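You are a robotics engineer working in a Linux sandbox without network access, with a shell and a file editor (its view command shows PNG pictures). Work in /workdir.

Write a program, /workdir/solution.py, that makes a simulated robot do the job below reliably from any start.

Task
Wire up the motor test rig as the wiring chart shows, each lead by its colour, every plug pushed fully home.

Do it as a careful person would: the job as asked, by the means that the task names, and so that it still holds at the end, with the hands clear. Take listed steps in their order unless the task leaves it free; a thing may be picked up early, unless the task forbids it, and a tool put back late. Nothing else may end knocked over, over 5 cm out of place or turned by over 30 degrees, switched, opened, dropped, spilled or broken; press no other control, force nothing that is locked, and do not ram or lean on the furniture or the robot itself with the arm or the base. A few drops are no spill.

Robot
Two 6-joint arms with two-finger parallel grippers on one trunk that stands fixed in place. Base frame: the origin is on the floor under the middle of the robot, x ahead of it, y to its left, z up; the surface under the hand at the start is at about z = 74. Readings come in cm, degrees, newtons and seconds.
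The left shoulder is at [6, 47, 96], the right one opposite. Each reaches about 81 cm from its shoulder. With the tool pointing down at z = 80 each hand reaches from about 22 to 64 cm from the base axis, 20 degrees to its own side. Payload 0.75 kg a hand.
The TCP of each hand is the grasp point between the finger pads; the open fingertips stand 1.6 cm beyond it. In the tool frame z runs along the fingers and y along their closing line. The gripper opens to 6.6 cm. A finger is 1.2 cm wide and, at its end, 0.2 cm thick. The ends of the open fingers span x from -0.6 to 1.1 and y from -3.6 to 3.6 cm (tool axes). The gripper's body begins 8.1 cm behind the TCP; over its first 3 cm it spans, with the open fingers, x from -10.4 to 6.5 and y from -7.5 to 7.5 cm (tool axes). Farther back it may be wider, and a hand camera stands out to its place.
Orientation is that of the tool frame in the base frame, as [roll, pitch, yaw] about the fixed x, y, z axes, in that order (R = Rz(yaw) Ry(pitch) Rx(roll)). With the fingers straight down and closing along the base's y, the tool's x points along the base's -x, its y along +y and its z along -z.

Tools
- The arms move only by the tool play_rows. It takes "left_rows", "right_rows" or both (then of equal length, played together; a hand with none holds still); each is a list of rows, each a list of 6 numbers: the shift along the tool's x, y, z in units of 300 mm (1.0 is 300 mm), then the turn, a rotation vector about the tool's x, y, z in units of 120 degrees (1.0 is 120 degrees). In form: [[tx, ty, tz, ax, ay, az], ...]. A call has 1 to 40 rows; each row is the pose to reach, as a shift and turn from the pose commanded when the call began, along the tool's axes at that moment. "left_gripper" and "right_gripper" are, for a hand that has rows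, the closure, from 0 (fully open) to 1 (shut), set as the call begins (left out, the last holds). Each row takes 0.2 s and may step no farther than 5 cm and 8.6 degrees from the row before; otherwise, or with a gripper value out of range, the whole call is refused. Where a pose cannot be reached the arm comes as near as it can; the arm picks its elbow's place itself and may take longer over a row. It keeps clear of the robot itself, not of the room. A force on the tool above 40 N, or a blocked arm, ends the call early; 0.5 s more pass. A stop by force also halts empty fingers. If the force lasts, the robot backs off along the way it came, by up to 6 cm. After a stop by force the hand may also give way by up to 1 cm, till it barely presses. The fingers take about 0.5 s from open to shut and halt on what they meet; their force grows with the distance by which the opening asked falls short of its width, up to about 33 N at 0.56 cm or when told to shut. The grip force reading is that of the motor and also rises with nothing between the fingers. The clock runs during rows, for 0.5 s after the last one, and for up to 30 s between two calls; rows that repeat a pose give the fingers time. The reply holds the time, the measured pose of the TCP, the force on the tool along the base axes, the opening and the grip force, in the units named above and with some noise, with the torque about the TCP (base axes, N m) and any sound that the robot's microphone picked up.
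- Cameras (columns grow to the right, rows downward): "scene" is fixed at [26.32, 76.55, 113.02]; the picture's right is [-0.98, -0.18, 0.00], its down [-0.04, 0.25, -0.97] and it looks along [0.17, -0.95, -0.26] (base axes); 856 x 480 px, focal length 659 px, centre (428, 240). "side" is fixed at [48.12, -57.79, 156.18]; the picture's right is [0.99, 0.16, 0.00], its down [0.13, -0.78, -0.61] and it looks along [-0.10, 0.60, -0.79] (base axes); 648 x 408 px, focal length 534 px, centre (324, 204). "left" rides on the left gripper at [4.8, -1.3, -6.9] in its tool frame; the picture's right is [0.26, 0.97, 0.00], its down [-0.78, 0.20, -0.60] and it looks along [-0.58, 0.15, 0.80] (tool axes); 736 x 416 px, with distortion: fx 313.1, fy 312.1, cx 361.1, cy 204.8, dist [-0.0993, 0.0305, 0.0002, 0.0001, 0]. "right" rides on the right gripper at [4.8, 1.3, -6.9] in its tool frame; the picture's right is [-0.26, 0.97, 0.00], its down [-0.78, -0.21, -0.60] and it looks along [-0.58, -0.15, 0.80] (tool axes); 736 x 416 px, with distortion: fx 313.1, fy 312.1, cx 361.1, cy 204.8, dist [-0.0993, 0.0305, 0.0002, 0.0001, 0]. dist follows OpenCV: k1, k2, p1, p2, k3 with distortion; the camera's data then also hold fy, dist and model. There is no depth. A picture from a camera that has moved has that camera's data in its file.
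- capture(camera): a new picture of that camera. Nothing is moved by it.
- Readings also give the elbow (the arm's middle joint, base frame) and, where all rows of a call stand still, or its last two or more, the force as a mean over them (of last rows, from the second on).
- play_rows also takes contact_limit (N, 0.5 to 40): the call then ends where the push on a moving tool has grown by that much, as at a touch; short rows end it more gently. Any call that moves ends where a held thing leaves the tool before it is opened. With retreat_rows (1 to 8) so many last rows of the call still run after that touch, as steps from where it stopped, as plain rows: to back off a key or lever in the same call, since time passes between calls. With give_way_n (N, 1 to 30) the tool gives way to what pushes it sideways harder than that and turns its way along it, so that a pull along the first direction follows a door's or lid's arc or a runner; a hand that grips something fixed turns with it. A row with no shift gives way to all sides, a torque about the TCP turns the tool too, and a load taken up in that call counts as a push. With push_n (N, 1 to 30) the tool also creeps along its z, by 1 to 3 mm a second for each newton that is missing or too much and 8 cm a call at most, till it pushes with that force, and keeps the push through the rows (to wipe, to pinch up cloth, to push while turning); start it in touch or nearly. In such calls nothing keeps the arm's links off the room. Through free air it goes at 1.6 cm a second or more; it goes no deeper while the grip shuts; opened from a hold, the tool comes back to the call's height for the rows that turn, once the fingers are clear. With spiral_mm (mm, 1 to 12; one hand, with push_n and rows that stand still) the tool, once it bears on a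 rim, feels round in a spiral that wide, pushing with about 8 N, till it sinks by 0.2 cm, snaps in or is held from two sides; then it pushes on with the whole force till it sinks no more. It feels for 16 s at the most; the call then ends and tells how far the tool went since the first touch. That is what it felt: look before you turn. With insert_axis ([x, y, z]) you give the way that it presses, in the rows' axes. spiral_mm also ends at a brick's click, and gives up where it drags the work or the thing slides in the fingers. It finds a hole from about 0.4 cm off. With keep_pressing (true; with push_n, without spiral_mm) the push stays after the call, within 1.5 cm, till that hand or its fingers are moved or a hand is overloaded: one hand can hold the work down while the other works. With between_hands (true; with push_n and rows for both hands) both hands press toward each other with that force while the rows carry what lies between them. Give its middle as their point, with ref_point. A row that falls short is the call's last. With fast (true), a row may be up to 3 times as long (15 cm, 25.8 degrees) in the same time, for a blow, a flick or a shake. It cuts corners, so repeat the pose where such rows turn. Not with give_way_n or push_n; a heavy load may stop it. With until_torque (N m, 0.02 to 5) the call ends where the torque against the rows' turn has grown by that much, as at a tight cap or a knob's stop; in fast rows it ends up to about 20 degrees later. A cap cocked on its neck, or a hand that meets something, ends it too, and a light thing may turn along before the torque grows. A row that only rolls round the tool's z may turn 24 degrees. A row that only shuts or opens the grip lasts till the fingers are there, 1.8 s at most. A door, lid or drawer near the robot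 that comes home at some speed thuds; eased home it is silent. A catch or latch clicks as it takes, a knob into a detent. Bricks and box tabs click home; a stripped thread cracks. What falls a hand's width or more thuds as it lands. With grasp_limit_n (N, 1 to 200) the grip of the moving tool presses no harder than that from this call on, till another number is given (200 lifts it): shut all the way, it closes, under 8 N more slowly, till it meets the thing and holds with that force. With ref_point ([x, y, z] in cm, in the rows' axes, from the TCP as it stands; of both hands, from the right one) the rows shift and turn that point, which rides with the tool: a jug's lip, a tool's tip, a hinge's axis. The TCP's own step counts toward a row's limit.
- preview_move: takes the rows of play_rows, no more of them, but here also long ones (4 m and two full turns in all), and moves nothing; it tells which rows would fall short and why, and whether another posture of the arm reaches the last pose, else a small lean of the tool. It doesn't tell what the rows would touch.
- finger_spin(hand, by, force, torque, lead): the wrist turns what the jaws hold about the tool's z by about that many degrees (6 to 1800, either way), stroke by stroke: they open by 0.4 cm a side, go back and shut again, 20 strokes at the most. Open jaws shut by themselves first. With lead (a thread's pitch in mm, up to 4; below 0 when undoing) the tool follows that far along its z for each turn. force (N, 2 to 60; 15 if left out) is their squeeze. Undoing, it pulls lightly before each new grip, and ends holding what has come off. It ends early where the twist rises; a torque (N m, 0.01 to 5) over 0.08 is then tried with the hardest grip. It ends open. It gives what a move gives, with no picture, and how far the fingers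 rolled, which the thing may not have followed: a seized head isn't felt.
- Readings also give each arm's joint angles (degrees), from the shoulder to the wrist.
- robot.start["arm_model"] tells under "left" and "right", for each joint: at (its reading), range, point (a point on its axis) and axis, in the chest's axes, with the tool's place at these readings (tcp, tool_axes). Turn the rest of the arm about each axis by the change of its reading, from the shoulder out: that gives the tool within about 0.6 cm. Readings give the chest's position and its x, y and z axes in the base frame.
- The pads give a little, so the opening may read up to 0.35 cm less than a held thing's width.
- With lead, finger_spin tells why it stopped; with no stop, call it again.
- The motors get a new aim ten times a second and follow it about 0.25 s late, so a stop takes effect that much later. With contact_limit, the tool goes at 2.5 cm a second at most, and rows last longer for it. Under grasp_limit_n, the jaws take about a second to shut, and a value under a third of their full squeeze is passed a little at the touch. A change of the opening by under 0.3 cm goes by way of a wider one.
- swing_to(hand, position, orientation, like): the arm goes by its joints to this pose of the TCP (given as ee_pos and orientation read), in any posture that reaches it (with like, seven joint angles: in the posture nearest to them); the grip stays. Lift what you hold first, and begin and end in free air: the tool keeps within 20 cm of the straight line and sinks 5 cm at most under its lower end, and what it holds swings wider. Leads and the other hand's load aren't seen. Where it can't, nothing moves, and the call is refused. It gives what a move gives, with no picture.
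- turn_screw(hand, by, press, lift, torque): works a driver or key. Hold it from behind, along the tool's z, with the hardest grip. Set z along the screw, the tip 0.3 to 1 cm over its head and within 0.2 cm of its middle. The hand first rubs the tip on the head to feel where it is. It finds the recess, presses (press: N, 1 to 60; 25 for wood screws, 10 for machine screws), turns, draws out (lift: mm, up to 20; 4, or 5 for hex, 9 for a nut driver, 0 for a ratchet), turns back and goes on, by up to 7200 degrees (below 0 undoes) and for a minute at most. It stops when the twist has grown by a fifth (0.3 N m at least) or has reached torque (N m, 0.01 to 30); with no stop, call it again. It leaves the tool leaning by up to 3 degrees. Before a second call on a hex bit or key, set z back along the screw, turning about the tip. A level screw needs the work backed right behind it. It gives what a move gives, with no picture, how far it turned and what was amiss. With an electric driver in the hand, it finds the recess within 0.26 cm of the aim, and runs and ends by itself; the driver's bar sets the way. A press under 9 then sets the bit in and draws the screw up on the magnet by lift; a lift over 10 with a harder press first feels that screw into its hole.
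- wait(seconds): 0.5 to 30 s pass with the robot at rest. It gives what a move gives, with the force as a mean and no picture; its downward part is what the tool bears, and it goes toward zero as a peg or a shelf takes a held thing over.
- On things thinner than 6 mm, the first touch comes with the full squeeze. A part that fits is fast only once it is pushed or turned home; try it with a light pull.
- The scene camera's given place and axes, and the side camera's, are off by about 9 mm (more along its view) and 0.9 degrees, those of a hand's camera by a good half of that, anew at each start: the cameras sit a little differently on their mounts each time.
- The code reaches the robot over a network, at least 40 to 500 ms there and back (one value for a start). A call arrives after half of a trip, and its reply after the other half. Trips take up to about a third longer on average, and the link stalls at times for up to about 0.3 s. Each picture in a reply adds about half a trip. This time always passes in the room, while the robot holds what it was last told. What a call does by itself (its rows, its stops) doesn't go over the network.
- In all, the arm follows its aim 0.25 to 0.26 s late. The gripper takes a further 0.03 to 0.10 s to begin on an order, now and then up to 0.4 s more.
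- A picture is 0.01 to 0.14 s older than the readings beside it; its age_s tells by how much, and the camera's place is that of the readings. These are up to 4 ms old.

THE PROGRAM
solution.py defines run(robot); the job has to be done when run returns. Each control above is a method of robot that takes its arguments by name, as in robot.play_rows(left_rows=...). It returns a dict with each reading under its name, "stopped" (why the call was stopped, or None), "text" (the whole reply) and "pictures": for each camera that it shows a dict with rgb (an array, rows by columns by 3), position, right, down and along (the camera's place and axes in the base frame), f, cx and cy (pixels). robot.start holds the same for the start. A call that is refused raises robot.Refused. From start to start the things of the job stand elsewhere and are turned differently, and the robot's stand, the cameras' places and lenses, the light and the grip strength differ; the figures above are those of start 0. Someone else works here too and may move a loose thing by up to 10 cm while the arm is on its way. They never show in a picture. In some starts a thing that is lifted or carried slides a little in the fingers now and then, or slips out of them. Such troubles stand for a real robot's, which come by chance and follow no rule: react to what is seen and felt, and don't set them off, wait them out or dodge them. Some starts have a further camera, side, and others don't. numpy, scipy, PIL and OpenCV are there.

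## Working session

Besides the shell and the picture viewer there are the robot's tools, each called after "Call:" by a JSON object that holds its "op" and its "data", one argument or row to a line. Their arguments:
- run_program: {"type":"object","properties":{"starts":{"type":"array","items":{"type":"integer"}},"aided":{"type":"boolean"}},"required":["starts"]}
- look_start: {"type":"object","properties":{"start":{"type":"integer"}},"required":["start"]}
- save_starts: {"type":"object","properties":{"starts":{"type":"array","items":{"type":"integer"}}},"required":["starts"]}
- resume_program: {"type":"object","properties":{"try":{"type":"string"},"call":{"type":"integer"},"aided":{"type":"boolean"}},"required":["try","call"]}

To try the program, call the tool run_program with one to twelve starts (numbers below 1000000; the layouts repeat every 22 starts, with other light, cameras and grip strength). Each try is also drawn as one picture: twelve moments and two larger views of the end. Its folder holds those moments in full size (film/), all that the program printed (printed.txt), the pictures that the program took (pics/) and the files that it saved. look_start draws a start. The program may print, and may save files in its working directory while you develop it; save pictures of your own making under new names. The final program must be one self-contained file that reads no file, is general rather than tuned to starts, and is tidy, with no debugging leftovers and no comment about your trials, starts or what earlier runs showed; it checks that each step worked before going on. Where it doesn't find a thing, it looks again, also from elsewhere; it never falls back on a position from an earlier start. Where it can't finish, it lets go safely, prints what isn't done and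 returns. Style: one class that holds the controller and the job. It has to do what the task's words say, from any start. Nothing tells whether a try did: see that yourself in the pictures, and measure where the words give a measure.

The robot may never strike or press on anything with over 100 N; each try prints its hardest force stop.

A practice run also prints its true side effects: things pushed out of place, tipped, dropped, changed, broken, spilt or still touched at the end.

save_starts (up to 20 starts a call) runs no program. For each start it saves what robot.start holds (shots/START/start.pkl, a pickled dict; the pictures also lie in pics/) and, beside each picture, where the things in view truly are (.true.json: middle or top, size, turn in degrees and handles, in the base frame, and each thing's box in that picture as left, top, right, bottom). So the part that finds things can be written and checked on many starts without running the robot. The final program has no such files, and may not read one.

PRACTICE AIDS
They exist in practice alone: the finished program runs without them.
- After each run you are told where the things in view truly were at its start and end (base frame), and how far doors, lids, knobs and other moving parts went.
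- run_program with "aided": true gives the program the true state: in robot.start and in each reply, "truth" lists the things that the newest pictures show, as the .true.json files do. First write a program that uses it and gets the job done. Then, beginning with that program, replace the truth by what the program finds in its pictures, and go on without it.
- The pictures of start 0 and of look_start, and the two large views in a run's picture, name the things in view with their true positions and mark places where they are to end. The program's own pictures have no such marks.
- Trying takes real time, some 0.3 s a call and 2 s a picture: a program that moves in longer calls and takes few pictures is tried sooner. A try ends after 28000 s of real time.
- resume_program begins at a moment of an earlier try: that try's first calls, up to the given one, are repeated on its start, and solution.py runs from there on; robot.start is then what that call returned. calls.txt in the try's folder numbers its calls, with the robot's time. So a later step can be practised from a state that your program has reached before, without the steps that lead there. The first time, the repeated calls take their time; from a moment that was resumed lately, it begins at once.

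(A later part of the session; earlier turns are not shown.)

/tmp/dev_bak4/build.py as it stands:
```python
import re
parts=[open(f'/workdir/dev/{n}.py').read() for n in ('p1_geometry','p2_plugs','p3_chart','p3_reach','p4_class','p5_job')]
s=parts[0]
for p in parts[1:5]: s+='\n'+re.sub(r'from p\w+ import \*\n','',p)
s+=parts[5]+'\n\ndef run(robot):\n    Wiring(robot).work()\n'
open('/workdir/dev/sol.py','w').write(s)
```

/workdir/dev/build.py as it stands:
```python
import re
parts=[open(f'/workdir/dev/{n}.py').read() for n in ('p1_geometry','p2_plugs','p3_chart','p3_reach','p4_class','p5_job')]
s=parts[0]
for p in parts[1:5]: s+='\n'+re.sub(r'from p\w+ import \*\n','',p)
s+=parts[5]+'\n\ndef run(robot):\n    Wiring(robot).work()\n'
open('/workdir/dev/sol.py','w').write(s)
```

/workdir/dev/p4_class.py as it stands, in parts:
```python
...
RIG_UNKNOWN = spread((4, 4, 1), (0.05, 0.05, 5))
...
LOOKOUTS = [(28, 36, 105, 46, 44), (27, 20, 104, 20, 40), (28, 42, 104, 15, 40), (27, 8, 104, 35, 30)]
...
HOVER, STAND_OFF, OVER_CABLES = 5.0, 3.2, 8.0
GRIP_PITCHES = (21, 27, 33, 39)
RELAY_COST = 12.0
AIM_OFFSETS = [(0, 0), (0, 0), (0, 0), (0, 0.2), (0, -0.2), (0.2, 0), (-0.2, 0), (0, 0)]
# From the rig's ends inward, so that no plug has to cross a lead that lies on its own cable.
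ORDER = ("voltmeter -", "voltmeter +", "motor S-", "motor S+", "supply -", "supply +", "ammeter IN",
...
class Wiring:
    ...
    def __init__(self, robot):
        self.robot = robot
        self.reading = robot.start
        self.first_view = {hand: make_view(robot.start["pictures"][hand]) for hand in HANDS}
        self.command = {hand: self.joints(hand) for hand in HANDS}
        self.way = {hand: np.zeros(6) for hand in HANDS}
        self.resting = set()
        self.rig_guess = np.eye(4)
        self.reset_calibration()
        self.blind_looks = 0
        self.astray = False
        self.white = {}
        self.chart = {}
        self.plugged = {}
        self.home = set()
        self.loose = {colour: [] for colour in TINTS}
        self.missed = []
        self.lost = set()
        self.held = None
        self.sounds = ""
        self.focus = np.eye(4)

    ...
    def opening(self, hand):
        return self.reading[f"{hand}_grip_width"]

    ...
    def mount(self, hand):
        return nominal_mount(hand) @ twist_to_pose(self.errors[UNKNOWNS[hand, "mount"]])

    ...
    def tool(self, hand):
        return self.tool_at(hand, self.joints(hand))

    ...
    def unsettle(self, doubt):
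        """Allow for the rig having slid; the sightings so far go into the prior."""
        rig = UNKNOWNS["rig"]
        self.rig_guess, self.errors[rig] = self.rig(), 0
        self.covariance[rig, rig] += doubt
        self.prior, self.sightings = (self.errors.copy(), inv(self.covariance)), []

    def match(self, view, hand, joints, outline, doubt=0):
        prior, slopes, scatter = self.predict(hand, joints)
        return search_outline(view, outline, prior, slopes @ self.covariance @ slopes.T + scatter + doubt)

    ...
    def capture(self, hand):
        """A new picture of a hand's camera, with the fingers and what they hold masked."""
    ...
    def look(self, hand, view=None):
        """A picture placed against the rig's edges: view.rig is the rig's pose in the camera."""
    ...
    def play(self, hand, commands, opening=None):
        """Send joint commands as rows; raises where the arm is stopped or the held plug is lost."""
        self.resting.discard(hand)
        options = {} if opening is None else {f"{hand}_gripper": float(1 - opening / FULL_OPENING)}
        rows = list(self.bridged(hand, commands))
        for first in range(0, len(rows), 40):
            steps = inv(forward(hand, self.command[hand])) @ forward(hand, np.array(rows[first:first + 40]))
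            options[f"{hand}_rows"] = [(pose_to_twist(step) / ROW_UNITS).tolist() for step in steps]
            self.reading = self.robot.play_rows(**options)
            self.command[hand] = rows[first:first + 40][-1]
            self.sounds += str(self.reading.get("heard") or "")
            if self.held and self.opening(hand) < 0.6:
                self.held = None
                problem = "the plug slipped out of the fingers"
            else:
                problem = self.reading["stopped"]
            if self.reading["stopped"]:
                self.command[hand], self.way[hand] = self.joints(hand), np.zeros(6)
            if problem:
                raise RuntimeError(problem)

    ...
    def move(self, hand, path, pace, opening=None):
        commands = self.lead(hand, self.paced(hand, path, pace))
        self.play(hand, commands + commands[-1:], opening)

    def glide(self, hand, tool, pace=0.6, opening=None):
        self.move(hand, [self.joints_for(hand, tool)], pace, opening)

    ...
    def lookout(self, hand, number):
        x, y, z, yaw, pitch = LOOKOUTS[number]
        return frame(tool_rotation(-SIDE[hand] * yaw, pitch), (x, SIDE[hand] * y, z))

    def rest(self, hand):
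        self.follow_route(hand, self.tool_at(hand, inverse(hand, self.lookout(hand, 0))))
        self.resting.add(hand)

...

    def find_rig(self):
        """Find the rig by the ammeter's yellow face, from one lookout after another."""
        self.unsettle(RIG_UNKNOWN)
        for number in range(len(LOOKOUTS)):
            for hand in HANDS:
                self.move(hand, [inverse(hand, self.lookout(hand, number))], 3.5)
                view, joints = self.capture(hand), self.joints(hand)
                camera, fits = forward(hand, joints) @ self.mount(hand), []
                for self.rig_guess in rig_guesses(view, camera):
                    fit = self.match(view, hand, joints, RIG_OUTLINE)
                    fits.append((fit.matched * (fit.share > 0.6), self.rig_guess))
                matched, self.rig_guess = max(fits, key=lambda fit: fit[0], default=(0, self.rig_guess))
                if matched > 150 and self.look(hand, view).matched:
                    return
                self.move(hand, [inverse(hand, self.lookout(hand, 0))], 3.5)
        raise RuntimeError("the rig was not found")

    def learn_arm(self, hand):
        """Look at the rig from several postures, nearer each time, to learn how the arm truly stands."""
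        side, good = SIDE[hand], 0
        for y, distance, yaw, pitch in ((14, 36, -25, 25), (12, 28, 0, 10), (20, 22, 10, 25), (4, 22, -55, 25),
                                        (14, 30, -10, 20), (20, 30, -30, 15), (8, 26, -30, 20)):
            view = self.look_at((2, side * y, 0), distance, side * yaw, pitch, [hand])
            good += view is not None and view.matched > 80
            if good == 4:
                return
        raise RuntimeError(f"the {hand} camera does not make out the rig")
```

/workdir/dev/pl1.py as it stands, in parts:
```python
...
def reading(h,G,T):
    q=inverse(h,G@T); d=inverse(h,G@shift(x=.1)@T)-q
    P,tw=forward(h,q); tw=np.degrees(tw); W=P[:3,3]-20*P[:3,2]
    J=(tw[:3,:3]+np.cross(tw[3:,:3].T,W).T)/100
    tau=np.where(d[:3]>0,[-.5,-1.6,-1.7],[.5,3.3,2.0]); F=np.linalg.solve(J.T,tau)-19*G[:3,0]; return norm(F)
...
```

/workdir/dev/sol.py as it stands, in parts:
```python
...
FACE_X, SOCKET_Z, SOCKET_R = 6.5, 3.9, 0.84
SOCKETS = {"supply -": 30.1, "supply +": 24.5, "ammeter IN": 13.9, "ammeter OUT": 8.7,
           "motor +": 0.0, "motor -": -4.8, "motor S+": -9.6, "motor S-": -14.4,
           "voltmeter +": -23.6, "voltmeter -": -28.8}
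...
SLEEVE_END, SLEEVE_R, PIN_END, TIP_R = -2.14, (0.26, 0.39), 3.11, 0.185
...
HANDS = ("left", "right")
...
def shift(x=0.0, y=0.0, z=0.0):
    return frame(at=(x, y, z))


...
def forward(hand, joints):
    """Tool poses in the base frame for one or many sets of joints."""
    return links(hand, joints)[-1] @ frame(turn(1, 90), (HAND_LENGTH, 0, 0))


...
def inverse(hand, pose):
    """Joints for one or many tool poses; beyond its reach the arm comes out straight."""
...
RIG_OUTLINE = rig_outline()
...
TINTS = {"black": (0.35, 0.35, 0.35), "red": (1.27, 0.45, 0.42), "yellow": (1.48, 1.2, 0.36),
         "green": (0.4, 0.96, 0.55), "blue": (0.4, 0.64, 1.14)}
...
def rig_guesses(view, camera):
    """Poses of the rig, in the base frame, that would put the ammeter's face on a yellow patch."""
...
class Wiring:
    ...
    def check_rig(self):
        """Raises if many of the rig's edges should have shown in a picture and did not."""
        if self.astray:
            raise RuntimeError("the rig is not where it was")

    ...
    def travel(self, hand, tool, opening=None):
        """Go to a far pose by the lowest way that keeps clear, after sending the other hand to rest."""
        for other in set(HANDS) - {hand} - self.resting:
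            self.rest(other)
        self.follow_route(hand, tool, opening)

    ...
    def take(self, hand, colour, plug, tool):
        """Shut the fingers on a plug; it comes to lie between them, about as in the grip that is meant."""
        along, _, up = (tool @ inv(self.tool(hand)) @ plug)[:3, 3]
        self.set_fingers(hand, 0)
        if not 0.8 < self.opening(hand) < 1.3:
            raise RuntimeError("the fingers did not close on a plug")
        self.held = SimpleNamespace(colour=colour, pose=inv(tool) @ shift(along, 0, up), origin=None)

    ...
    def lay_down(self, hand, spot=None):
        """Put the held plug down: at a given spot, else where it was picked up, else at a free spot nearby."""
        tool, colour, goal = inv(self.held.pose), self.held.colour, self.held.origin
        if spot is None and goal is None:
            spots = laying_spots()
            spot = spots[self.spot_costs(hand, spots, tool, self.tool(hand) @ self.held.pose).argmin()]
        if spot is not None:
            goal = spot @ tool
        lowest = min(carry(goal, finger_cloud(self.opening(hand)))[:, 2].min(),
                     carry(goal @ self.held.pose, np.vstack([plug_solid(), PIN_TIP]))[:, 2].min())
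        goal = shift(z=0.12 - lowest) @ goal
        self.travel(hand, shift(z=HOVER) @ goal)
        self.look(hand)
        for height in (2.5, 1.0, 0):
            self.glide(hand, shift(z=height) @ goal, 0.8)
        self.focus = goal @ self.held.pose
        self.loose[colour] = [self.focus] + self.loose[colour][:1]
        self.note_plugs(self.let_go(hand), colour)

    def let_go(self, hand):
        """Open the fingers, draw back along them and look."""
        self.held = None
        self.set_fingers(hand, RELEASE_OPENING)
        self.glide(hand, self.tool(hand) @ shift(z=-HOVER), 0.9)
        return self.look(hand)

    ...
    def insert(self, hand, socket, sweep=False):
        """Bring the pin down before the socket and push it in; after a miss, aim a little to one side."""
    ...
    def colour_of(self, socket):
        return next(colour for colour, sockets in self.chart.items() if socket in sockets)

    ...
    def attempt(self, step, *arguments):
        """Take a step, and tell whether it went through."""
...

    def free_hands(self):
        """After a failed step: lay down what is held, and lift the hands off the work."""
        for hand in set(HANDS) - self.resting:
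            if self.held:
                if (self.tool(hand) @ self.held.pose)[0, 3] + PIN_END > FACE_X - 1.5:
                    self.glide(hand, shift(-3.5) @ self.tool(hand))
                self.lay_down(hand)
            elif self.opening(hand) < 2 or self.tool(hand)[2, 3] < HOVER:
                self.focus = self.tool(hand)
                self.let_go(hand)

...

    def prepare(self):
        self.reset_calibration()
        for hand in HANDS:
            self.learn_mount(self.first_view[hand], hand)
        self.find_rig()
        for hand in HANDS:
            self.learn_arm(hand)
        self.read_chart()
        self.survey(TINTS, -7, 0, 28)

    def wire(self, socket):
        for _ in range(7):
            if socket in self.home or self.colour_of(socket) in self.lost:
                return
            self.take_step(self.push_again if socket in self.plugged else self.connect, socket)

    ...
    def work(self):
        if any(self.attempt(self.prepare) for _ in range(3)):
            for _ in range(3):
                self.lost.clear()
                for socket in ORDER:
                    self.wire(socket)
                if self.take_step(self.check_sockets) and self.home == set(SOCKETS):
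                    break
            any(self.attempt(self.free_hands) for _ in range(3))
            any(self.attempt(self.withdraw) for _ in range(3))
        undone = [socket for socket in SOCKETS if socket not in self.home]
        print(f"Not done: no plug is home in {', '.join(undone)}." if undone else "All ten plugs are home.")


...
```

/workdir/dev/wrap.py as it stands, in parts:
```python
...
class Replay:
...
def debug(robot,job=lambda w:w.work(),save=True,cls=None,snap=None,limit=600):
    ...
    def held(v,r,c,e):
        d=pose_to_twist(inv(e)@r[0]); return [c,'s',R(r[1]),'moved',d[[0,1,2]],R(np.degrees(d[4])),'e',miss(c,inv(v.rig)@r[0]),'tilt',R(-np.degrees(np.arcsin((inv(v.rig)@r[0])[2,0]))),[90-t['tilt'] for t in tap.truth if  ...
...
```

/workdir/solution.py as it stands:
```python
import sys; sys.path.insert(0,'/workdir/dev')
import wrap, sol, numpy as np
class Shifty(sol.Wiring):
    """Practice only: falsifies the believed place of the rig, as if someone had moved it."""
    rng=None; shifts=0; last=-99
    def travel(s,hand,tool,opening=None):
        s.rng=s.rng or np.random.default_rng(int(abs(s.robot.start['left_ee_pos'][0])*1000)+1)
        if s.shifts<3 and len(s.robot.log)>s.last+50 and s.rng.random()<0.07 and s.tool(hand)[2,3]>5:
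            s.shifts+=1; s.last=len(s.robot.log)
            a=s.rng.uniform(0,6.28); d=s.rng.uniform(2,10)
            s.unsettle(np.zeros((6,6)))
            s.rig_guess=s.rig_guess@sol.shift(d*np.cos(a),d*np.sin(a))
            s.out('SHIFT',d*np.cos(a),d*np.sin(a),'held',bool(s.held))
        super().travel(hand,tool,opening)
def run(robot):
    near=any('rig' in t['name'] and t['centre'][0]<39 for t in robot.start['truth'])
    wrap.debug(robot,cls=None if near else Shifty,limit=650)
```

```bash
cd /workdir; rm -rf /tmp/dev_bak5; mkdir /tmp/dev_bak5; cp dev/p*.py dev/wrap.py dev/sol.py /tmp/dev_bak5/
python3 - <<'E'
import re
p='dev/p4_class.py'; s=open(p).read()
s=s.replace('''RELAY_COST = 12.0
''','''RELAY_COST = 12.0
MOST_STOPS = 8
''')
s=s.replace('''        self.astray = False
        self.white''','''        self.astray = False
        self.stops = 0
        self.white''')
s=s.replace('''            else:
                problem = self.reading["stopped"]
''','''            else:
                problem = self.reading["stopped"]
                self.stops += bool(problem)
''')
old=s[s.index('    def find_rig(self):'):s.index('    def learn_arm')]
new='''    def find_rig(self, hands=HANDS):
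        """Find the rig by the ammeter's yellow face or about its last place, from one lookout after another."""
        self.unsettle(RIG_UNKNOWN)
        last = self.rig_guess
        for number, hand in product(range(len(LOOKOUTS)), hands):
            self.move(hand, [inverse(hand, self.lookout(hand, number))], 3.5)
            view, joints, fits = self.capture(hand), self.joints(hand), []
            for self.rig_guess in [last, *rig_guesses(view, forward(hand, joints) @ self.mount(hand))]:
                fit = self.match(view, hand, joints, RIG_OUTLINE)
                fits.append((fit.matched * (fit.share > 0.6), self.rig_guess))
            matched, self.rig_guess = max(fits, key=lambda fit: fit[0])
            if matched > 150 and self.look(hand, view).matched:
                return
            self.rig_guess = last
            self.move(hand, [inverse(hand, self.lookout(hand, 0))], 3.5)
        raise RuntimeError("the rig was not found")

'''
s=s.replace(old,new)
open(p,'w').write(s)

p='dev/p5_job.py'; s=open(p).read()
s=s.replace('SimpleNamespace(colour=colour, pose=inv(tool) @ shift(along, 0, up), origin=None)','SimpleNamespace(hand=hand, colour=colour, pose=inv(tool) @ shift(along, 0, up), origin=None)')
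old=s[s.index('    def free_hands(self):'):s.index('    def prepare(self):')]
new='''    def back_off(self):
        """Draw a held plug away from the sockets, or lift empty hands off the work."""
        for hand in [self.held.hand] if self.held else set(HANDS) - self.resting:
            if self.held:
                if (self.tool(hand) @ self.held.pose)[0, 3] + PIN_END > FACE_X - 1.5:
                    self.glide(hand, shift(-3.5) @ self.tool(hand))
            elif self.opening(hand) < 2 or self.tool(hand)[2, 3] < HOVER:
                self.focus = self.tool(hand)
                self.let_go(hand)

    def find_rig_again(self):
        """Look for the rig with the hands that are empty; what was known of the loose plugs is dropped."""
        self.loose = {colour: [] for colour in TINTS}
        if self.held:
            self.held.origin = None
        else:
            self.withdraw()
        self.find_rig([hand for hand in HANDS if not self.held or hand != self.held.hand])

    def withdraw(self):
        for hand in set(HANDS) - self.resting:
            self.rest(hand)

    def recover(self):
        """Back off, find the rig anew if the arm was stopped or the rig is lost, and lay down what is held."""
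        stopped = self.reading.get("stopped")
        self.attempt(self.back_off)
        if stopped or self.astray or self.blind_looks > 2:
            self.attempt(self.find_rig_again)
        if self.held:
            self.lay_down(self.held.hand)

    def take_step(self, step, *arguments):
        """Attempt a step of the job; if it fails, see to it that the hands are empty and free again."""
        if self.attempt(step, *arguments):
            return True
        if not any(self.attempt(self.recover) for _ in range(3)) and self.held:
            self.attempt(self.let_go, self.held.hand)
        return False

'''
s=s.replace(old,new)
s=s.replace('''            if socket in self.home or self.colour_of(socket) in self.lost:
                return''','''            if socket in self.home or self.colour_of(socket) in self.lost or self.stops > MOST_STOPS:
                return''')
s=s.replace('''                if self.take_step(self.check_sockets) and self.home == set(SOCKETS):
                    break
            any(self.attempt(self.free_hands) for _ in range(3))
''','''                if self.stops > MOST_STOPS or self.take_step(self.check_sockets) and self.home == set(SOCKETS):
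                    break
''')
open(p,'w').write(s)
E
grep -n "def rig_guesses" -A32 dev/p1_geometry.py dev/p2_plugs.py dev/p3_chart.py | cut -d- -f3- | head -50; grep -n "def search_outline" -A50 dev/p1_geometry.py | head -90
```

```text
dev/p3_chart.py:23:def rig_guesses(view, camera):
    """Poses of the rig, in the base frame, that would put the ammeter's face on a yellow patch."""
    middle, _, top, _ = FACES[1]
    face = np.array([FACE_X, middle, top / 2])
    drop = TABLE_Z + BOARD_HEIGHT + face[2] - camera[2, 3]
    return [frame(at=camera[:3, 3] + line * drop / line[2] - face)
            for line in yellow_patches(view, camera) if line[2] < -0.2]


def chart_outline():
    samples = []
    for y, angle in product(TERMINALS, np.radians(np.linspace(-45, 225, 10))):
        out = np.array([0, np.cos(angle), np.sin(angle)])
        samples.append(((0, y, 0) + TERMINAL_R * out, (0, -out[2], out[1]), out))
    for left, right in BOXES[1:]:
        for y, sign in ((left, 1), (right, -1)):
            samples += straight_edge((0, y, BOX_BOTTOM + 0.6), (0, y, BOX_TOP - 0.6), (0, sign, 0), 14)
        for z, sign in ((BOX_TOP, 1), (BOX_BOTTOM, -1)):
            samples += straight_edge((0, left - 0.6, z), (0, right + 0.6, z), (0, 0, sign), 14)
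    return np.array(samples, float)


def chart_colours(view):
    """The sockets that the chart joins with each colour, or None where it is not plainly seen."""
    camera, darkest = inv(view.rig), view.colour.min(2)
    inked = altered(view, grey=darkest, signal=darkest)
    fits = []
    for line in yellow_patches(view, camera):
        patch = camera[:3, 3] + line * (CHART_AT[0] - camera[0, 3]) / max(line[0], 0.1)
        if patch[2] > 15:
            sheet = frame(turn(1, CHART_LEAN), patch) @ shift(0, -np.mean(BOXES[1]), -(BOX_TOP + BOX_BOTTOM) / 2)
            fits.append(search_outline(inked, chart_outline(), view.rig @ sheet, spread((3, 2, 2), (1.5, 4, 4))))
    fit = max(fits, key=lambda fit: fit.matched, default=None)
388:def search_outline(view, outline, prior, doubt):
389-    """Fit an outline near where it is expected, searching as widely as the doubt asks."""
390-    pixels, normals, usable = project_outline(view, prior, outline)
391-    usable &= visible(view, pixels)
392-    if usable.sum() < 8:
393-        return no_fit(prior)
394-    slopes = edge_slopes(view, prior, outline[usable, 0], normals[usable])
395-    sigma = np.sqrt(np.percentile((slopes @ doubt * slopes).sum(1), 80))
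396-    starts, reaches = [prior], (6, 4, 3, 2, 2)
397-    if sigma > 2.5:
398-        count = int(min(4 * sigma, 10000 / usable.sum(), 100))
399-        draws = np.random.default_rng(0).multivariate_normal(np.zeros(6), 2 * doubt, count)
400-        slid = slide_outline(view, outline, [prior, *(prior @ twist_to_pose(draws))], min(3 * sigma + 4, 60))
401-        starts += slid[:3 + count // 8]
402-        reaches = (10, 8) + reaches
403-    return max((fit_outline(view, outline, prior, doubt, reaches, start) for start in starts),
404-               key=lambda fit: fit.matched)
405-
406-
407-RIG_OUTLINE = rig_outline()
```

```bash
cd /workdir; python3 - <<'E'
p='dev/p5_job.py'; s=open(p).read()
s=s.replace('''        self.attempt(self.back_off)
        if stopped or self.astray or self.blind_looks > 2:
''','''        if not self.attempt(self.back_off) or stopped or self.astray or self.blind_looks > 2:
''')
s=s.replace('''        self.travel(hand, shift(z=HOVER) @ goal)
        self.look(hand)
''','''        self.travel(hand, shift(z=HOVER) @ goal)
        self.look(hand)
        self.check_rig()
''')
open(p,'w').write(s)
E
python3 dev/build.py; python3 -c "
import sys; sys.path.insert(0,'dev'); import sol"; awk 'length>120' dev/sol.py; cat dev/clumsy_driver.txt; cat dev/verify.py
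```

```text
import sys; sys.path.insert(0,'/workdir/dev')
import wrap, sol, numpy as np
class Clumsy(sol.Wiring):
    """Practice only: lets a carried plug go now and then, to exercise the recovery."""
    rng=None; drops=0
    def move(s,hand,path,pace,opening=None):
        s.rng=s.rng or np.random.default_rng(int(abs(s.reading['left_ee_pos'][0])*1000))
        far=s.held and sol.apart(s.tool(hand),s.tool_at(hand,path[-1]))>3.5 and s.held.origin is not None
        if far and s.drops<3 and s.rng.random()<0.09:
            s.drops+=1
            c=s.lead(hand,s.paced(hand,path,pace)); c=c[:s.rng.integers(1,len(c)+1)]
            s.play(hand,c); held,s.held=s.held,None
            s.out('DROP',held.colour,(s.tool(hand)@held.pose)[:3,3])
            s.set_fingers(hand,2.0); s.set_fingers(hand,0)
            raise RuntimeError('dropped')
        super().move(hand,path,pace,opening)
def run(robot):
    wrap.debug(robot,cls=Clumsy,limit=750)
import numpy as np
D={
2002:"r53.7,5.3 r53.8,15.9 y53.8,0.1 y53.9,-8.6 k53.7,-13.4 k53.6,21.5 g53.9,-18.2 g53.9,-32.2 b53.8,-23.0 b53.9,-37.4 R48.1,-8.3",
2004:"r48.3,6.4 r48.2,17.0 y48.3,1.2 y48.3,-7.5 k48.3,-12.3 k48.4,22.6 g48.3,-17.1 g48.2,-31.1 b48.3,-21.9 b48.2,-36.3 R42.6,-7.2",
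2006:"r51.4,11.4 r50.7,22.0 y51.8,6.3 y52.4,-2.4 k52.7,-7.2 k50.3,27.6 g53.0,-12.0 g54.0,-26.0 b53.3,-16.8 b54.3,-31.2 R46.7,-2.5",
2009:"r51.7,6.5 r51.4,17.1 y52.1,1.2 y52.4,-7.4 k52.6,-12.2 k51.2,22.7 g52.8,-17.0 g53.3,-31.0 b53.0,-21.8 b53.5,-36.2 R46.7,-7.3",
2010:"r51.5,7.3 r50.5,17.8 y51.9,2.1 y52.5,-6.6 k53.0,-11.3 k50.2,23.4 g53.3,-16.1 g54.4,-30.1 b53.7,-20.9 b54.8,-35.3 R46.9,-6.7",
2011:"r56.2,5.9 r56.3,16.5 y56.3,0.7 y56.3,-8.0 k56.3,-12.8 k56.3,22.1 g56.2,-17.6 g56.1,-31.6 b56.2,-22.4 b56.2,-36.8 R50.6,-7.7",
2016:"r51.3,29.0 r50.4,39.6 y51.8,23.9 y52.6,15.2 k53.0,10.4 k49.9,45.2 g53.4,5.6 g54.6,-8.3 b53.9,0.8 b55.1,-13.5 R46.9,15.0",
2019:"r53.7,15.6 r53.9,26.2 y53.6,10.4 y53.2,1.7 k53.2,-3.1 k54.1,31.7 g52.9,-7.9 g52.6,-21.9 b52.9,-12.7 b52.5,-27.1 R47.6,2.1",
2020:"r44.4,15.2 r44.5,25.8 y44.4,10.0 y44.3,1.3 k44.2,-3.5 k44.6,31.4 g44.1,-8.3 g43.9,-22.3 b44.1,-13.1 b43.9,-27.5 R38.5,1.7",
2023:"r54.1,11.9 r54.4,22.5 y54.1,6.7 y53.9,-2.0 k53.9,-6.8 k54.5,28.1 g53.8,-11.6 g53.5,-25.6 b53.7,-16.4 b53.4,-30.8 R48.2,-1.6"}
np.set_printoptions(precision=2,suppress=True,linewidth=200)
for s,t in D.items():
    it=[(w[0],np.array(eval(w[1:]))) for w in t.split()]; R=it.pop()[1]; it.sort(key=lambda x:-x[1][1])
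    P=np.array([p for _,p in it])-R; k,c=np.polyfit(P[:,1],P[:,0],1); a=-np.arctan(k)
    x=P@[np.cos(a),np.sin(a)]; y=P@[-np.sin(a),np.cos(a)]
    print(s,''.join(c for c,_ in it),'ahead',x,'y err max',np.abs(y+.25-[30.1,24.5,13.9,8.7,0,-4.8,-9.6,-14.4,-23.6,-28.8]).max().round(2))
```

```bash
cd /workdir; cat > dev/mixed_driver.txt <<'E'
import sys; sys.path.insert(0,'/workdir/dev')
import wrap, sol, numpy as np
E
sed -n '/^class Shifty/,/^def run/p' dev/shifty_driver.txt | head -n -1 >> dev/mixed_driver.txt
sed -n '/^class Clumsy/,/^def run/p' dev/clumsy_driver.txt | head -n -1 >> dev/mixed_driver.txt
cat >> dev/mixed_driver.txt <<'E'
def run(robot):
    rig=[t for t in robot.start['truth'] if 'rig' in t['name']][0]
    wrap.debug(robot,cls=Shifty if rig['centre'][1]<-5 else Clumsy,limit=650)
E
cp dev/mixed_driver.txt solution.py; python3 -c "import solution"
```

```text
(no output)
```

Call:
{"op": "run_program", "data": {
  "starts": [2002,2004,2010,2011,2019,2023],
  "aided": true
}}

```text
start 2002: the program ran to its end; ended at 704 s after 430 calls; force stops 0; side effects: none; picture: runs/027_start2002/film.png
truly, at the start (base frame, cm): red test lead middle [35.6, 10.3, 75.7]; red plug middle [33.8, -3.1, 76.0], turned 180.0 degrees; red plug middle [37.4, -3.1, 76.0], turned 1.0 degrees; yellow test lead middle [35.7, -27.1, 75.7]; yellow plug middle [33.8, -13.7, 76.0], turned 0.0 degrees; yellow plug middle [37.5, -13.7, 76.0], turned 180.0 degrees; black test lead middle [42.6, 13.4, 75.6]; black plug middle [40.8, -3.1, 76.0], turned 0.0 degrees; black plug middle [44.4, -3.0, 76.0], turned 0.0 degrees; green test lead middle [42.7, -27.0, 75.7]; green plug middle [40.8, -13.7, 76.0], turned 177.0 degrees; green plug middle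 [44.4, -13.7, 76.0], turned 180.0 degrees; blue test lead middle [49.7, -27.0, 75.7]; blue plug middle [47.8, -13.6, 76.0], turned 180.0 degrees; blue plug middle [51.4, -13.6, 76.0], turned 179.0 degrees; motor test rig middle [48.1, -8.3, 81.0], turned -90.0 degrees
truly, at the end (base frame, cm): red test lead middle [41.5, 8.3, 77.1]; red plug middle [53.8, 5.3, 79.4], turned 91.0 degrees; red plug middle [53.8, 15.9, 79.4], turned 91.0 degrees; yellow test lead middle [47.5, -12.9, 78.6]; yellow plug middle [53.9, 0.1, 79.4], turned 94.0 degrees; yellow plug middle [53.9, -8.6, 79.4], turned -89.0 degrees; black test lead middle [46.2, 3.5, 78.0]; black plug middle [53.8, 21.5, 79.4], turned -90.0 degrees; black plug middle [53.9, -13.4, 79.4], turned -90.0 degrees; green test lead middle [43.6, -22.4, 77.7]; green plug middle [53.9, -18.2, 79.4], turned -89.0 degrees; green plug middle [53.9, -32.2, 79.4], turned 73.0 degrees; blue test lead middle [47.0, -33.5, 77.4]; blue plug middle [53.9, -23.0, 79.4], turned 92.0 degrees; blue plug middle [53.9, -37.4, 79.4], turned -90.0 degrees
Setback: the plug is not where it was
Setback: the rig is not where it was
Setback: the plug is not where it was
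Setback: the plug is not where it was
All ten plugs are home.
calls 430 clock 704.1 real 1468

start 2004: the program ran to its end; ended at 798 s after 502 calls; force stops 1, the hardest at 40 N; side effects: none; picture: runs/027_start2004/film.png
truly, at the start (base frame, cm): red test lead middle [30.2, 11.5, 75.7]; red plug middle [28.3, -1.9, 76.0], turned 179.0 degrees; red plug middle [31.9, -1.9, 76.0], turned 1.0 degrees; yellow test lead middle [30.1, -25.9, 75.7]; yellow plug middle [28.3, -12.5, 76.0], turned 0.0 degrees; yellow plug middle [31.9, -12.5, 76.0], turned 180.0 degrees; black test lead middle [37.1, 14.5, 75.6]; black plug middle [35.3, -1.9, 76.0], turned 0.0 degrees; black plug middle [38.9, -1.9, 76.0], turned 0.0 degrees; green test lead middle [37.0, -25.9, 75.7]; green plug middle [35.3, -12.5, 76.0], turned 177.0 degrees; green plug middle [38.9, -12.5, 76.0], turned 179.0 degrees; blue test lead middle [44.0, -25.9, 75.7]; blue plug middle [42.3, -12.5, 76.0], turned 180.0 degrees; blue plug middle [45.9, -12.5, 76.0], turned 179.0 degrees; motor test rig middle [42.6, -7.2, 81.0], turned -90.0 degrees
truly, at the end (base frame, cm): red test lead middle [35.7, 11.0, 77.2]; red plug middle [48.5, 6.4, 79.4], turned -92.0 degrees; red plug middle [48.5, 17.0, 79.4], turned -152.0 degrees; yellow test lead middle [35.4, -4.4, 77.4]; yellow plug middle [48.5, 1.2, 79.4], turned -90.0 degrees; yellow plug middle [48.4, -7.5, 79.4], turned 90.0 degrees; black test lead middle [37.1, 6.2, 77.6]; black plug middle [48.4, -12.3, 79.4], turned -91.0 degrees; black plug middle [48.5, 22.6, 79.4], turned -91.0 degrees; green test lead middle [40.3, -28.0, 77.6]; green plug middle [48.4, -17.1, 79.4], turned -87.0 degrees; green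 plug middle [48.3, -31.1, 79.4], turned -92.0 degrees; blue test lead middle [42.3, -32.2, 77.9]; blue plug middle [48.4, -21.9, 79.4], turned 90.0 degrees; blue plug middle [48.2, -36.3, 79.4], turned 90.0 degrees
Setback: stopped in row 21 (left hand): the force on the tool passed its limit at 40 N (the readings are from after the stop); the commanded pose is now the measured one
Setback: the plug is not where it was
Setback: the plug is not seen to sit well in the fingers
Setback: supply - is out of reach in this grip
Setback: the plug is not where it was
Setback: supply - is out of reach in this grip
Setback: the plug is not where it was
Setback: the plug is not where it was
Setback: the plug is not where it was
Setback: supply - is out of reach in this grip
All ten plugs are home.
calls 502 clock 798.2 real 1643

start 2010: the program ran to its end; ended at 748 s after 381 calls; force stops 0; side effects: none; picture: runs/027_start2010/film.png
truly, at the start (base frame, cm): red test lead middle [32.9, 10.9, 75.7]; red plug middle [32.2, -2.6, 76.0], turned -176.0 degrees; red plug middle [35.8, -2.3, 76.0], turned 5.0 degrees; yellow test lead middle [35.9, -26.4, 75.7]; yellow plug middle [33.0, -13.1, 76.0], turned 5.0 degrees; yellow plug middle [36.6, -12.8, 76.0], turned -176.0 degrees; black test lead middle [39.7, 14.5, 75.6]; black plug middle [39.2, -2.0, 76.0], turned 5.0 degrees; black plug middle [42.8, -1.7, 76.0], turned 5.0 degrees; green test lead middle [42.9, -25.8, 75.7]; green plug middle [40.0, -12.6, 76.0], turned -179.0 degrees; green plug middle [43.6, -12.3, 76.0], turned -176.0 degrees; blue test lead middle [49.8, -25.3, 75.7]; blue plug middle [47.0, -12.0, 76.0], turned -176.0 degrees; blue plug middle [50.6, -11.7, 76.0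], turned -176.0 degrees; motor test rig middle [46.9, -6.7, 81.0], turned -85.0 degrees
truly, at the end (base frame, cm): red test lead middle [38.3, 11.5, 77.5]; red plug middle [51.5, 7.3, 79.4], turned 115.0 degrees; red plug middle [50.7, 17.9, 79.4], turned 97.0 degrees; yellow test lead middle [39.3, -4.3, 77.4]; yellow plug middle [51.9, 2.1, 79.4], turned -86.0 degrees; yellow plug middle [52.6, -6.6, 79.4], turned 94.0 degrees; black test lead middle [39.2, 5.0, 77.0]; black plug middle [53.0, -11.3, 79.4], turned 95.0 degrees; black plug middle [50.2, 23.4, 79.4], turned -88.0 degrees; green test lead middle [41.6, -24.5, 78.3]; green plug middle [53.4, -16.1, 79.4], turned -85.0 degrees; green plug middle [54.5, -30.1, 79.4], turned -85.0 degrees; blue test lead middle [47.5, -32.2, 78.3]; blue plug middle [53.8, -20.9, 79.4], turned 94.0 degrees; blue plug middle [54.9, -35.3, 79.4], turned -86.0 degrees
Setback: the plug is not where it was
Setback: the plug is not where it was
Setback: the rig is not where it was
Setback: the plug is not where it was
All ten plugs are home.
calls 381 clock 747.4 real 1287

start 2011: the program ran to its end; ended at 646 s after 418 calls; force stops 0; side effects: none; picture: runs/027_start2011/film.png
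truly, at the start (base frame, cm): red test lead middle [38.1, 11.1, 75.7]; red plug middle [36.3, -2.3, 76.0], turned 179.0 degrees; red plug middle [39.9, -2.3, 76.0], turned 1.0 degrees; yellow test lead middle [38.0, -26.3, 75.7]; yellow plug middle [36.2, -12.9, 76.0], turned 0.0 degrees; yellow plug middle [39.9, -12.9, 76.0], turned 180.0 degrees; black test lead middle [45.1, 14.1, 75.6]; black plug middle [43.3, -2.3, 76.0], turned 0.0 degrees; black plug middle [46.9, -2.3, 76.0], turned 0.0 degrees; green test lead middle [45.0, -26.3, 75.7]; green plug middle [43.2, -12.9, 76.0], turned 176.0 degrees; green plug middle [46.8, -12.9, 76.0], turned 179.0 degrees; blue test lead middle [52.0, -26.4, 75.7]; blue plug middle [50.2, -13.0, 76.0], turned 180.0 degrees; blue plug middle [53.8, -13.0, 76.0], turned 179.0 degrees; motor test rig middle [50.6, -7.7, 81.0], turned -90.0 degrees
truly, at the end (base frame, cm): red test lead middle [43.9, 8.3, 77.5]; red plug middle [56.3, 5.9, 79.4], turned 90.0 degrees; red plug middle [56.4, 16.5, 79.4], turned -109.0 degrees; yellow test lead middle [48.6, -11.4, 78.2]; yellow plug middle [56.3, 0.7, 79.4], turned 90.0 degrees; yellow plug middle [56.3, -8.0, 79.4], turned 91.0 degrees; black test lead middle [44.1, 5.1, 77.0]; black plug middle [56.3, -12.8, 79.4], turned -94.0 degrees; black plug middle [56.4, 22.1, 79.4], turned 91.0 degrees; green test lead middle [46.0, -20.2, 77.8]; green plug middle [56.2, -17.6, 79.4], turned -89.0 degrees; green plug middle [56.2, -31.5, 79.4], turned 89.0 degrees; blue test lead middle [47.8, -32.0, 77.7]; blue plug middle [56.2, -22.4, 79.4], turned -110.0 degrees; blue plug middle [56.2, -36.8, 79.4], turned -90.0 degrees
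Setback: the rig is not where it was
Setback: the rig is not where it was
Setback: the rig is not where it was
Setback: motor - is out of reach in this grip
All ten plugs are home.
calls 418 clock 646.1 real 1260

start 2019: the program ran to its end; ended at 761 s after 391 calls; force stops 0; side effects: none; picture: runs/027_start2019/film.png
truly, at the start (base frame, cm): red test lead middle [35.6, 21.2, 75.7]; red plug middle [33.5, 7.8, 76.0], turned 178.0 degrees; red plug middle [37.1, 7.7, 76.0], turned -1.0 degrees; yellow test lead middle [34.6, -16.3, 75.7]; yellow plug middle [33.2, -2.8, 76.0], turned -1.0 degrees; yellow plug middle [36.8, -2.9, 76.0], turned 178.0 degrees; black test lead middle [42.7, 24.0, 75.6]; black plug middle [40.5, 7.6, 76.0], turned -1.0 degrees; black plug middle [44.1, 7.5, 76.0], turned -1.0 degrees; green test lead middle [41.6, -16.4, 75.7]; green plug middle [40.2, -3.0, 76.0], turned 175.0 degrees; green plug middle [43.8, -3.1, 76.0], turned 178.0 degrees; blue test lead middle [48.6, -16.6, 75.7]; blue plug middle [47.2, -3.2, 76.0], turned 178.0 degrees; blue plug middle [50.8, -3.3, 76.0], turned 178.0 degrees; motor test rig middle [47.6, 2.1, 81.0], turned -92.0 degrees
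truly, at the end (base frame, cm): red test lead middle [41.2, 21.3, 77.6]; red plug middle [53.7, 15.6, 79.4], turned -92.0 degrees; red plug middle [54.0, 26.1, 79.4], turned 89.0 degrees; yellow test lead middle [40.5, 4.8, 77.3]; yellow plug middle [53.6, 10.4, 79.4], turned 93.0 degrees; yellow plug middle [53.3, 1.7, 79.4], turned 88.0 degrees; black test lead middle [42.1, 18.3, 76.7]; black plug middle [53.1, -3.1, 79.4], turned 88.0 degrees; black plug middle [54.1, 31.7, 79.4], turned 104.0 degrees; green test lead middle [40.8, -14.7, 77.6]; green plug middle [53.1, -7.9, 79.4], turned -87.0 degrees; green plug middle [52.7, -21.9, 79.4], turned 88.0 degrees; blue test lead middle [44.2, -22.2, 77.8]; blue plug middle [53.0, -12.7, 79.4], turned -93.0 degrees; blue plug middle [52.6, -27.1, 79.4], turned -92.0 degrees
Setback: dropped
Setback: dropped
Setback: the plug is not where it was
Setback: dropped
Setback: the plug is not where it was
All ten plugs are home.
calls 391 clock 761.2 real 1312

start 2023: the program ran to its end; ended at 706 s after 376 calls; force stops 0; side effects: none; picture: runs/027_start2023/film.png
truly, at the start (base frame, cm): red test lead middle [36.1, 17.3, 75.7]; red plug middle [34.0, 4.0, 76.0], turned 179.0 degrees; red plug middle [37.6, 3.9, 76.0], turned 0.0 degrees; yellow test lead middle [35.4, -20.1, 75.7]; yellow plug middle [33.8, -6.7, 76.0], turned -1.0 degrees; yellow plug middle [37.5, -6.7, 76.0], turned 179.0 degrees; black test lead middle [43.1, 20.2, 75.6]; black plug middle [41.0, 3.8, 76.0], turned -1.0 degrees; black plug middle [44.6, 3.8, 76.0], turned -1.0 degrees; green test lead middle [42.4, -20.2, 75.7]; green plug middle [40.8, -6.8, 76.0], turned 176.0 degrees; green plug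 middle [44.5, -6.8, 76.0], turned 179.0 degrees; blue test lead middle [49.4, -20.3, 75.7]; blue plug middle [47.8, -6.9, 76.0], turned 179.0 degrees; blue plug middle [51.4, -7.0, 76.0], turned 178.0 degrees; motor test rig middle [48.2, -1.6, 81.0], turned -91.0 degrees
truly, at the end (base frame, cm): red test lead middle [41.2, 17.5, 78.1]; red plug middle [54.2, 11.9, 79.4], turned -91.0 degrees; red plug middle [54.4, 22.5, 79.4], turned -91.0 degrees; yellow test lead middle [41.0, 1.3, 77.3]; yellow plug middle [54.1, 6.7, 79.4], turned 88.0 degrees; yellow plug middle [54.0, -2.0, 79.4], turned 90.0 degrees; black test lead middle [41.7, 11.2, 76.9]; black plug middle [53.9, -6.8, 79.4], turned 89.0 degrees; black plug middle [54.5, 28.1, 79.4], turned 91.0 degrees; green test lead middle [43.8, -20.9, 78.6]; green plug middle [53.8, -11.6, 79.4], turned -91.0 degrees; green plug middle [53.6, -25.6, 79.4], turned 89.0 degrees; blue test lead middle [43.9, -25.5, 78.5]; blue plug middle [53.7, -16.4, 79.4], turned -93.0 degrees; blue plug middle [53.5, -30.8, 79.4], turned -91.0 degrees
Setback: the plug is not where it was
Setback: dropped
Setback: dropped
All ten plugs are home.
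calls 376 clock 706.2 real 1291
```

```bash
cd /workdir; grep -n "SHIFT\|PLAN\|SETBACK\|find_held\|UNSETTLE" runs/027_start2004/debug.txt | sed -n '/\[155\]/,/PLAN supply +/p' | cut -c1-190 | head -60; echo; grep -n -B14 "out of reach" runs/027_start2011/debug.txt | cut -c1-190
```

```text
392-[282]  look right 51 0.69 at [-9.95  8.25  5.65] res [ 0.01 -0.05 -0.01] [ 0.08 -0.05 -0.02]
393-[282]    find_plugs black [-7.38  6.21] -89/-0 s1.00 e[-0.07  0.08 -0.01]
394-[282]    room_beside [2.25 2.25]
395-[283]  glide [-9.15  7.07  4.58] err [-0.01  0.32  0.27]
396-[284]  glide [-8.58  6.72  3.35] err [-0.04 -0.17 -0.34]
397-[285]  glide [-8.58  6.72  3.35] err [-0.02 -0.12 -0.19]
398-[286]  look right 36 0.78 at [-8.64  6.61  3.19] res [-0.01 -0.02  0.02] [ 0.05 -0.08 -0.08]
399-[287]  glide [-8.13  6.53  2.39] err [0.09 0.03 0.47]
400-[288]  glide [-7.81  6.32  1.69] err [-0.05  0.25  0.32]
401-[289]  glide [-7.81  6.32  1.69] err [-0.04  0.26  0.32]
402-[290]  fingers 1.04 30.1
403-[291]  glide [-7.77  6.52  6.78] err [-0.09 -0.32 -0.92]
404-[292]  look right 58 0.95 at [-7.82  6.19  5.85] res [ 0.   -0.04 -0.01] [ 0.04 -0.14 -0.17]
405-[292]    find_held black s 0.98 moved [ 0.2  -0.01  0.09] -8.18 e [ 0.07 -0.01 -0.27] tilt -8.13 [-7]
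406:[292] SETBACK connect RuntimeError('motor - is out of reach in this grip')
```

```bash
cd /workdir; grep -n "SHIFT\|PLAN\|SETBACK\|find_held\|UNSETTLE" runs/027_start2004/debug.txt | awk -F'[][]' '$2>=150 && $2<340' | cut -c1-190 | head -60; echo; grep -n -B24 "out of reach" runs/027_start2011/debug.txt | head -11| cut -c1-190;  grep -n -A14 "out of reach" runs/027_start2011/debug.txt | cut -c1-190
```

```text
212:[157]    find_held black s 0.97 moved [ 0.07  0.02 -0.05] -0.46 e [ 0.03  0.06 -0.  ] tilt -0.87 [0]
213:[157]  UNSETTLE 0.0
214:[157] SHIFT 8.009496510013584 1.7627792400698816 held True
217:[158] SETBACK connect RuntimeError('stopped in row 21 (left hand): the force on the tool passed its limit at 40 N (the readings are from after the stop); the commanded pose
218:[158]  UNSETTLE 4.0
237:[174] PLAN supply - left from [-4.83 24.77] -35 pitch 27 skew,roll [ 5. 10.] spot None
242:[176] SETBACK connect RuntimeError('the plug is not where it was')
247:[178] PLAN supply - left from [-4.85 24.77] -35 pitch 27 skew,roll [ 5. 10.] spot None
261:[188]    find_held black s 0.43 moved [-0.    0.01  0.09] -1.61 e [-0.2   0.22 -0.06] tilt -18.05 [-21]
265:[190]    find_held black s 0.48 moved [-0.01 -0.02  0.  ] -0.54 e [-0.31  0.03  0.01] tilt -0.5 [-3]
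269:[193]    find_held black s 0.41 moved [-0.01 -0.    0.  ] -0.19 e [-0.38  0.03  0.01] tilt -0.11 [-3]
270:[193] SETBACK connect RuntimeError('the plug is not seen to sit well in the fingers')
285:[203] PLAN supply - left from [-5.25 23.97] -36 pitch 27 skew,roll [ 5. 10.] spot None
300:[214]    find_held black s 0.52 moved [-0.01  0.03  0.71] -29.77 e [-0.56  0.29  0.11] tilt -29.45 [-26]
301:[214] SETBACK connect RuntimeError('supply - is out of reach in this grip')
311:[222] PLAN supply - left from [-6.1  23.73] -39 pitch 27 skew,roll [5. 5.] spot None
315:[224] SETBACK connect RuntimeError('the plug is not where it was')
319:[226] PLAN supply - left from [-5.94 23.67] -36 pitch 27 skew,roll [ 5. 10.] spot None
333:[236]    find_held black s 0.66 moved [-0.02  0.02  0.96] -12.96 e [-0.4   0.08  0.08] tilt -13.02 [-28]
334:[236] SETBACK connect RuntimeError('supply - is out of reach in this grip')
335:[236]  UNSETTLE 0.0
336:[236] SHIFT 0.6632854211089745 3.2702243686187007 held True
338:[238]  UNSETTLE 0.8
347:[244] PLAN supply - left from [-7.84 24.04] 80 pitch 27 skew,roll [-0.  0.] spot None
351:[246] SETBACK connect RuntimeError('the plug is not where it was')
359:[250] PLAN supply + left from [-10.71   6.11] -89 pitch 39 skew,roll [-0. -5.] spot None
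373:[260]    find_held red s 0.82 moved [-0.21  0.02 -0.04] -0.69 e [-0.08 -0.05  0.01] tilt -0.43 [0]
377:[262]    find_held red s 0.72 moved [-0.03  0.   -0.  ] 0.28 e [-0.09  0.02 -0.11] tilt 0.13 [0]
381:[265]    find_held red s 0.69 moved [-0.02 -0.01  0.02] -0.02 e [-0.15  0.02 -0.14] tilt -0.22 [0]
385:[268]    find_held red s 0.69 moved [-0.07 -0.01  0.05] 0.41 e [-0.21  0.09 -0.09] tilt 0.59 [0]
401:[280] PLAN ammeter IN left from [-14.33   5.84] -89 pitch 27 skew,roll [-0. -5.] spot None
415:[290]    find_held red s 0.94 moved [-0.04  0.01 -0.02] -0.46 e [-0.12 -0.01  0.02] tilt -0.64 [0]
419:[292]    find_held red s 0.89 moved [ 0.02  0.01 -0.04] 0.1 e [-0.06  0.01 -0.16] tilt 0.31 [0]
423:[295]    find_held red s 0.92 moved [-0.01 -0.    0.  ] -0.1 e [-0.09  0.09 -0.14] tilt 0.1 [0]
427:[298]    find_held red s 0.84 moved [-0.   -0.01  0.  ] 0.16 e [-0.12  0.03 -0.19] tilt -0.05 [0]
443:[310] PLAN motor - right from [-8.15  6.17] -90 pitch 21 skew,roll [15. 15.] spot None
458:[322]    find_held black s 0.97 moved [ 0.02 -0.01  0.13] -3.78 e [-0.1  -0.08 -0.15] tilt -4.48 [-3]
462:[324]    find_held black s 0.94 moved [ 0.01  0.   -0.01] -0.0 e [ 0.1   0.06 -0.17] tilt -0.0 [1]
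466:[327]    find_held black s 0.89 moved [ 0.02 -0.   -0.02] -0.18 e [ 0.04  0.02 -0.22] tilt -0.04 [1]
470:[330]    find_held black s 0.97 moved [ 0.   -0.   -0.01] 0.04 e [ 0.08 -0.   -0.25] tilt -0.21 [1]

382-[275]  fingers 2.27 0.0
383-[276]  glide [ 2.79 15.55  9.23] err [ 0.02  0.13 -0.19]
384-[277]  look left 165 0.9 at [ 2.8  15.72  8.99] res [-0.01 -0.06 -0.02] [0.   0.03 0.01]
385-[277]    find_seated red ammeter IN depth 1.79 s 1.0 true [array([ 5.7 , 13.83,  4.  ])]
386-[278]  travel left [-13.7    9.66  17.65] err [ 0.3  -0.13  0.27] q [-58. -42.  49.   5.  76. -44.]
387-[279]  look left 198 0.96 at [-13.35   9.5   17.98] res [ 0.03 -0.02  0.  ] [-0.03  0.01  0.09]
388-[279]    find_plugs black [-7.31  6.17] -86/0 s0.94 e[ 0.02  0.04 -0.01] [-7.71 27.56] 77/0 s0.50 e[-13.31  -1.98  -3.41]
389-[279] PLAN motor - right from [-7.31  6.17] -86 pitch 21 skew,roll [15. 20.] spot None
390-[280]   via [array([-9.9,  8.2,  9. ])]
391-[281]  travel right [-9.87  8.17  6.07] err [-0.09  0.07 -0.4 ] q [ 63. -18.  31. -30.  81. 147.]
392-[282]  look right 51 0.69 at [-9.95  8.25  5.65] res [ 0.01 -0.05 -0.01] [ 0.08 -0.05 -0.02]
406:[292] SETBACK connect RuntimeError('motor - is out of reach in this grip')
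407-[293]  travel right [-7.77  6.52  7.16] err [0.   0.03 0.11] q [ 60. -19.  30. -29.  83. 146.]
408-[294]  look right 67 0.94 at [-7.76  6.55  7.27] res [ 0.01 -0.04 -0.01] [ 0.06 -0.13 -0.14]
409-[295]  glide [-7.77  6.52  4.66] err [-0.   -0.03  0.16]
410-[296]  glide [-7.77  6.52  3.16] err [0.02 0.16 0.17]
411-[297]  glide [-7.77  6.52  2.16] err [-0.03  0.06 -0.09]
412-[298]  fingers 2.25 0.0
413-[299]  glide [-9.81  7.97  6.63] err [ 0.06 -0.05 -0.28]
414-[300]  look right 59 0.98 at [-9.76  7.92  6.35] res [-0.01 -0.04 -0.01] [ 0.07 -0.12 -0.12]
415-[300]    find_plugs black [-7.36  6.26] -80/0 s1.00 e[-0.07  0.14 -0.01]
416-[300] PLAN motor - right from [-7.36  6.26] -80 pitch 21 skew,roll [10. 20.] spot None
417-[301]  travel right [-10.04   8.19   6.07] err [-0.13 -0.31 -0.42] q [ 63. -19.  34. -29.  80. 145.]
418-[302]  look right 57 0.72 at [-10.17   7.9    5.67] res [-0.03 -0.04  0.01] [ 0.05 -0.15 -0.15]
419-[302]    find_plugs black [-7.36  6.26] -79/0 s1.00 e[-0.06  0.14 -0.01] [-22.76   1.99] 172/0 s0.47 part e[-16.06  -3.57  -1.41]
420-[302]    room_beside [2.25 2.25]
```

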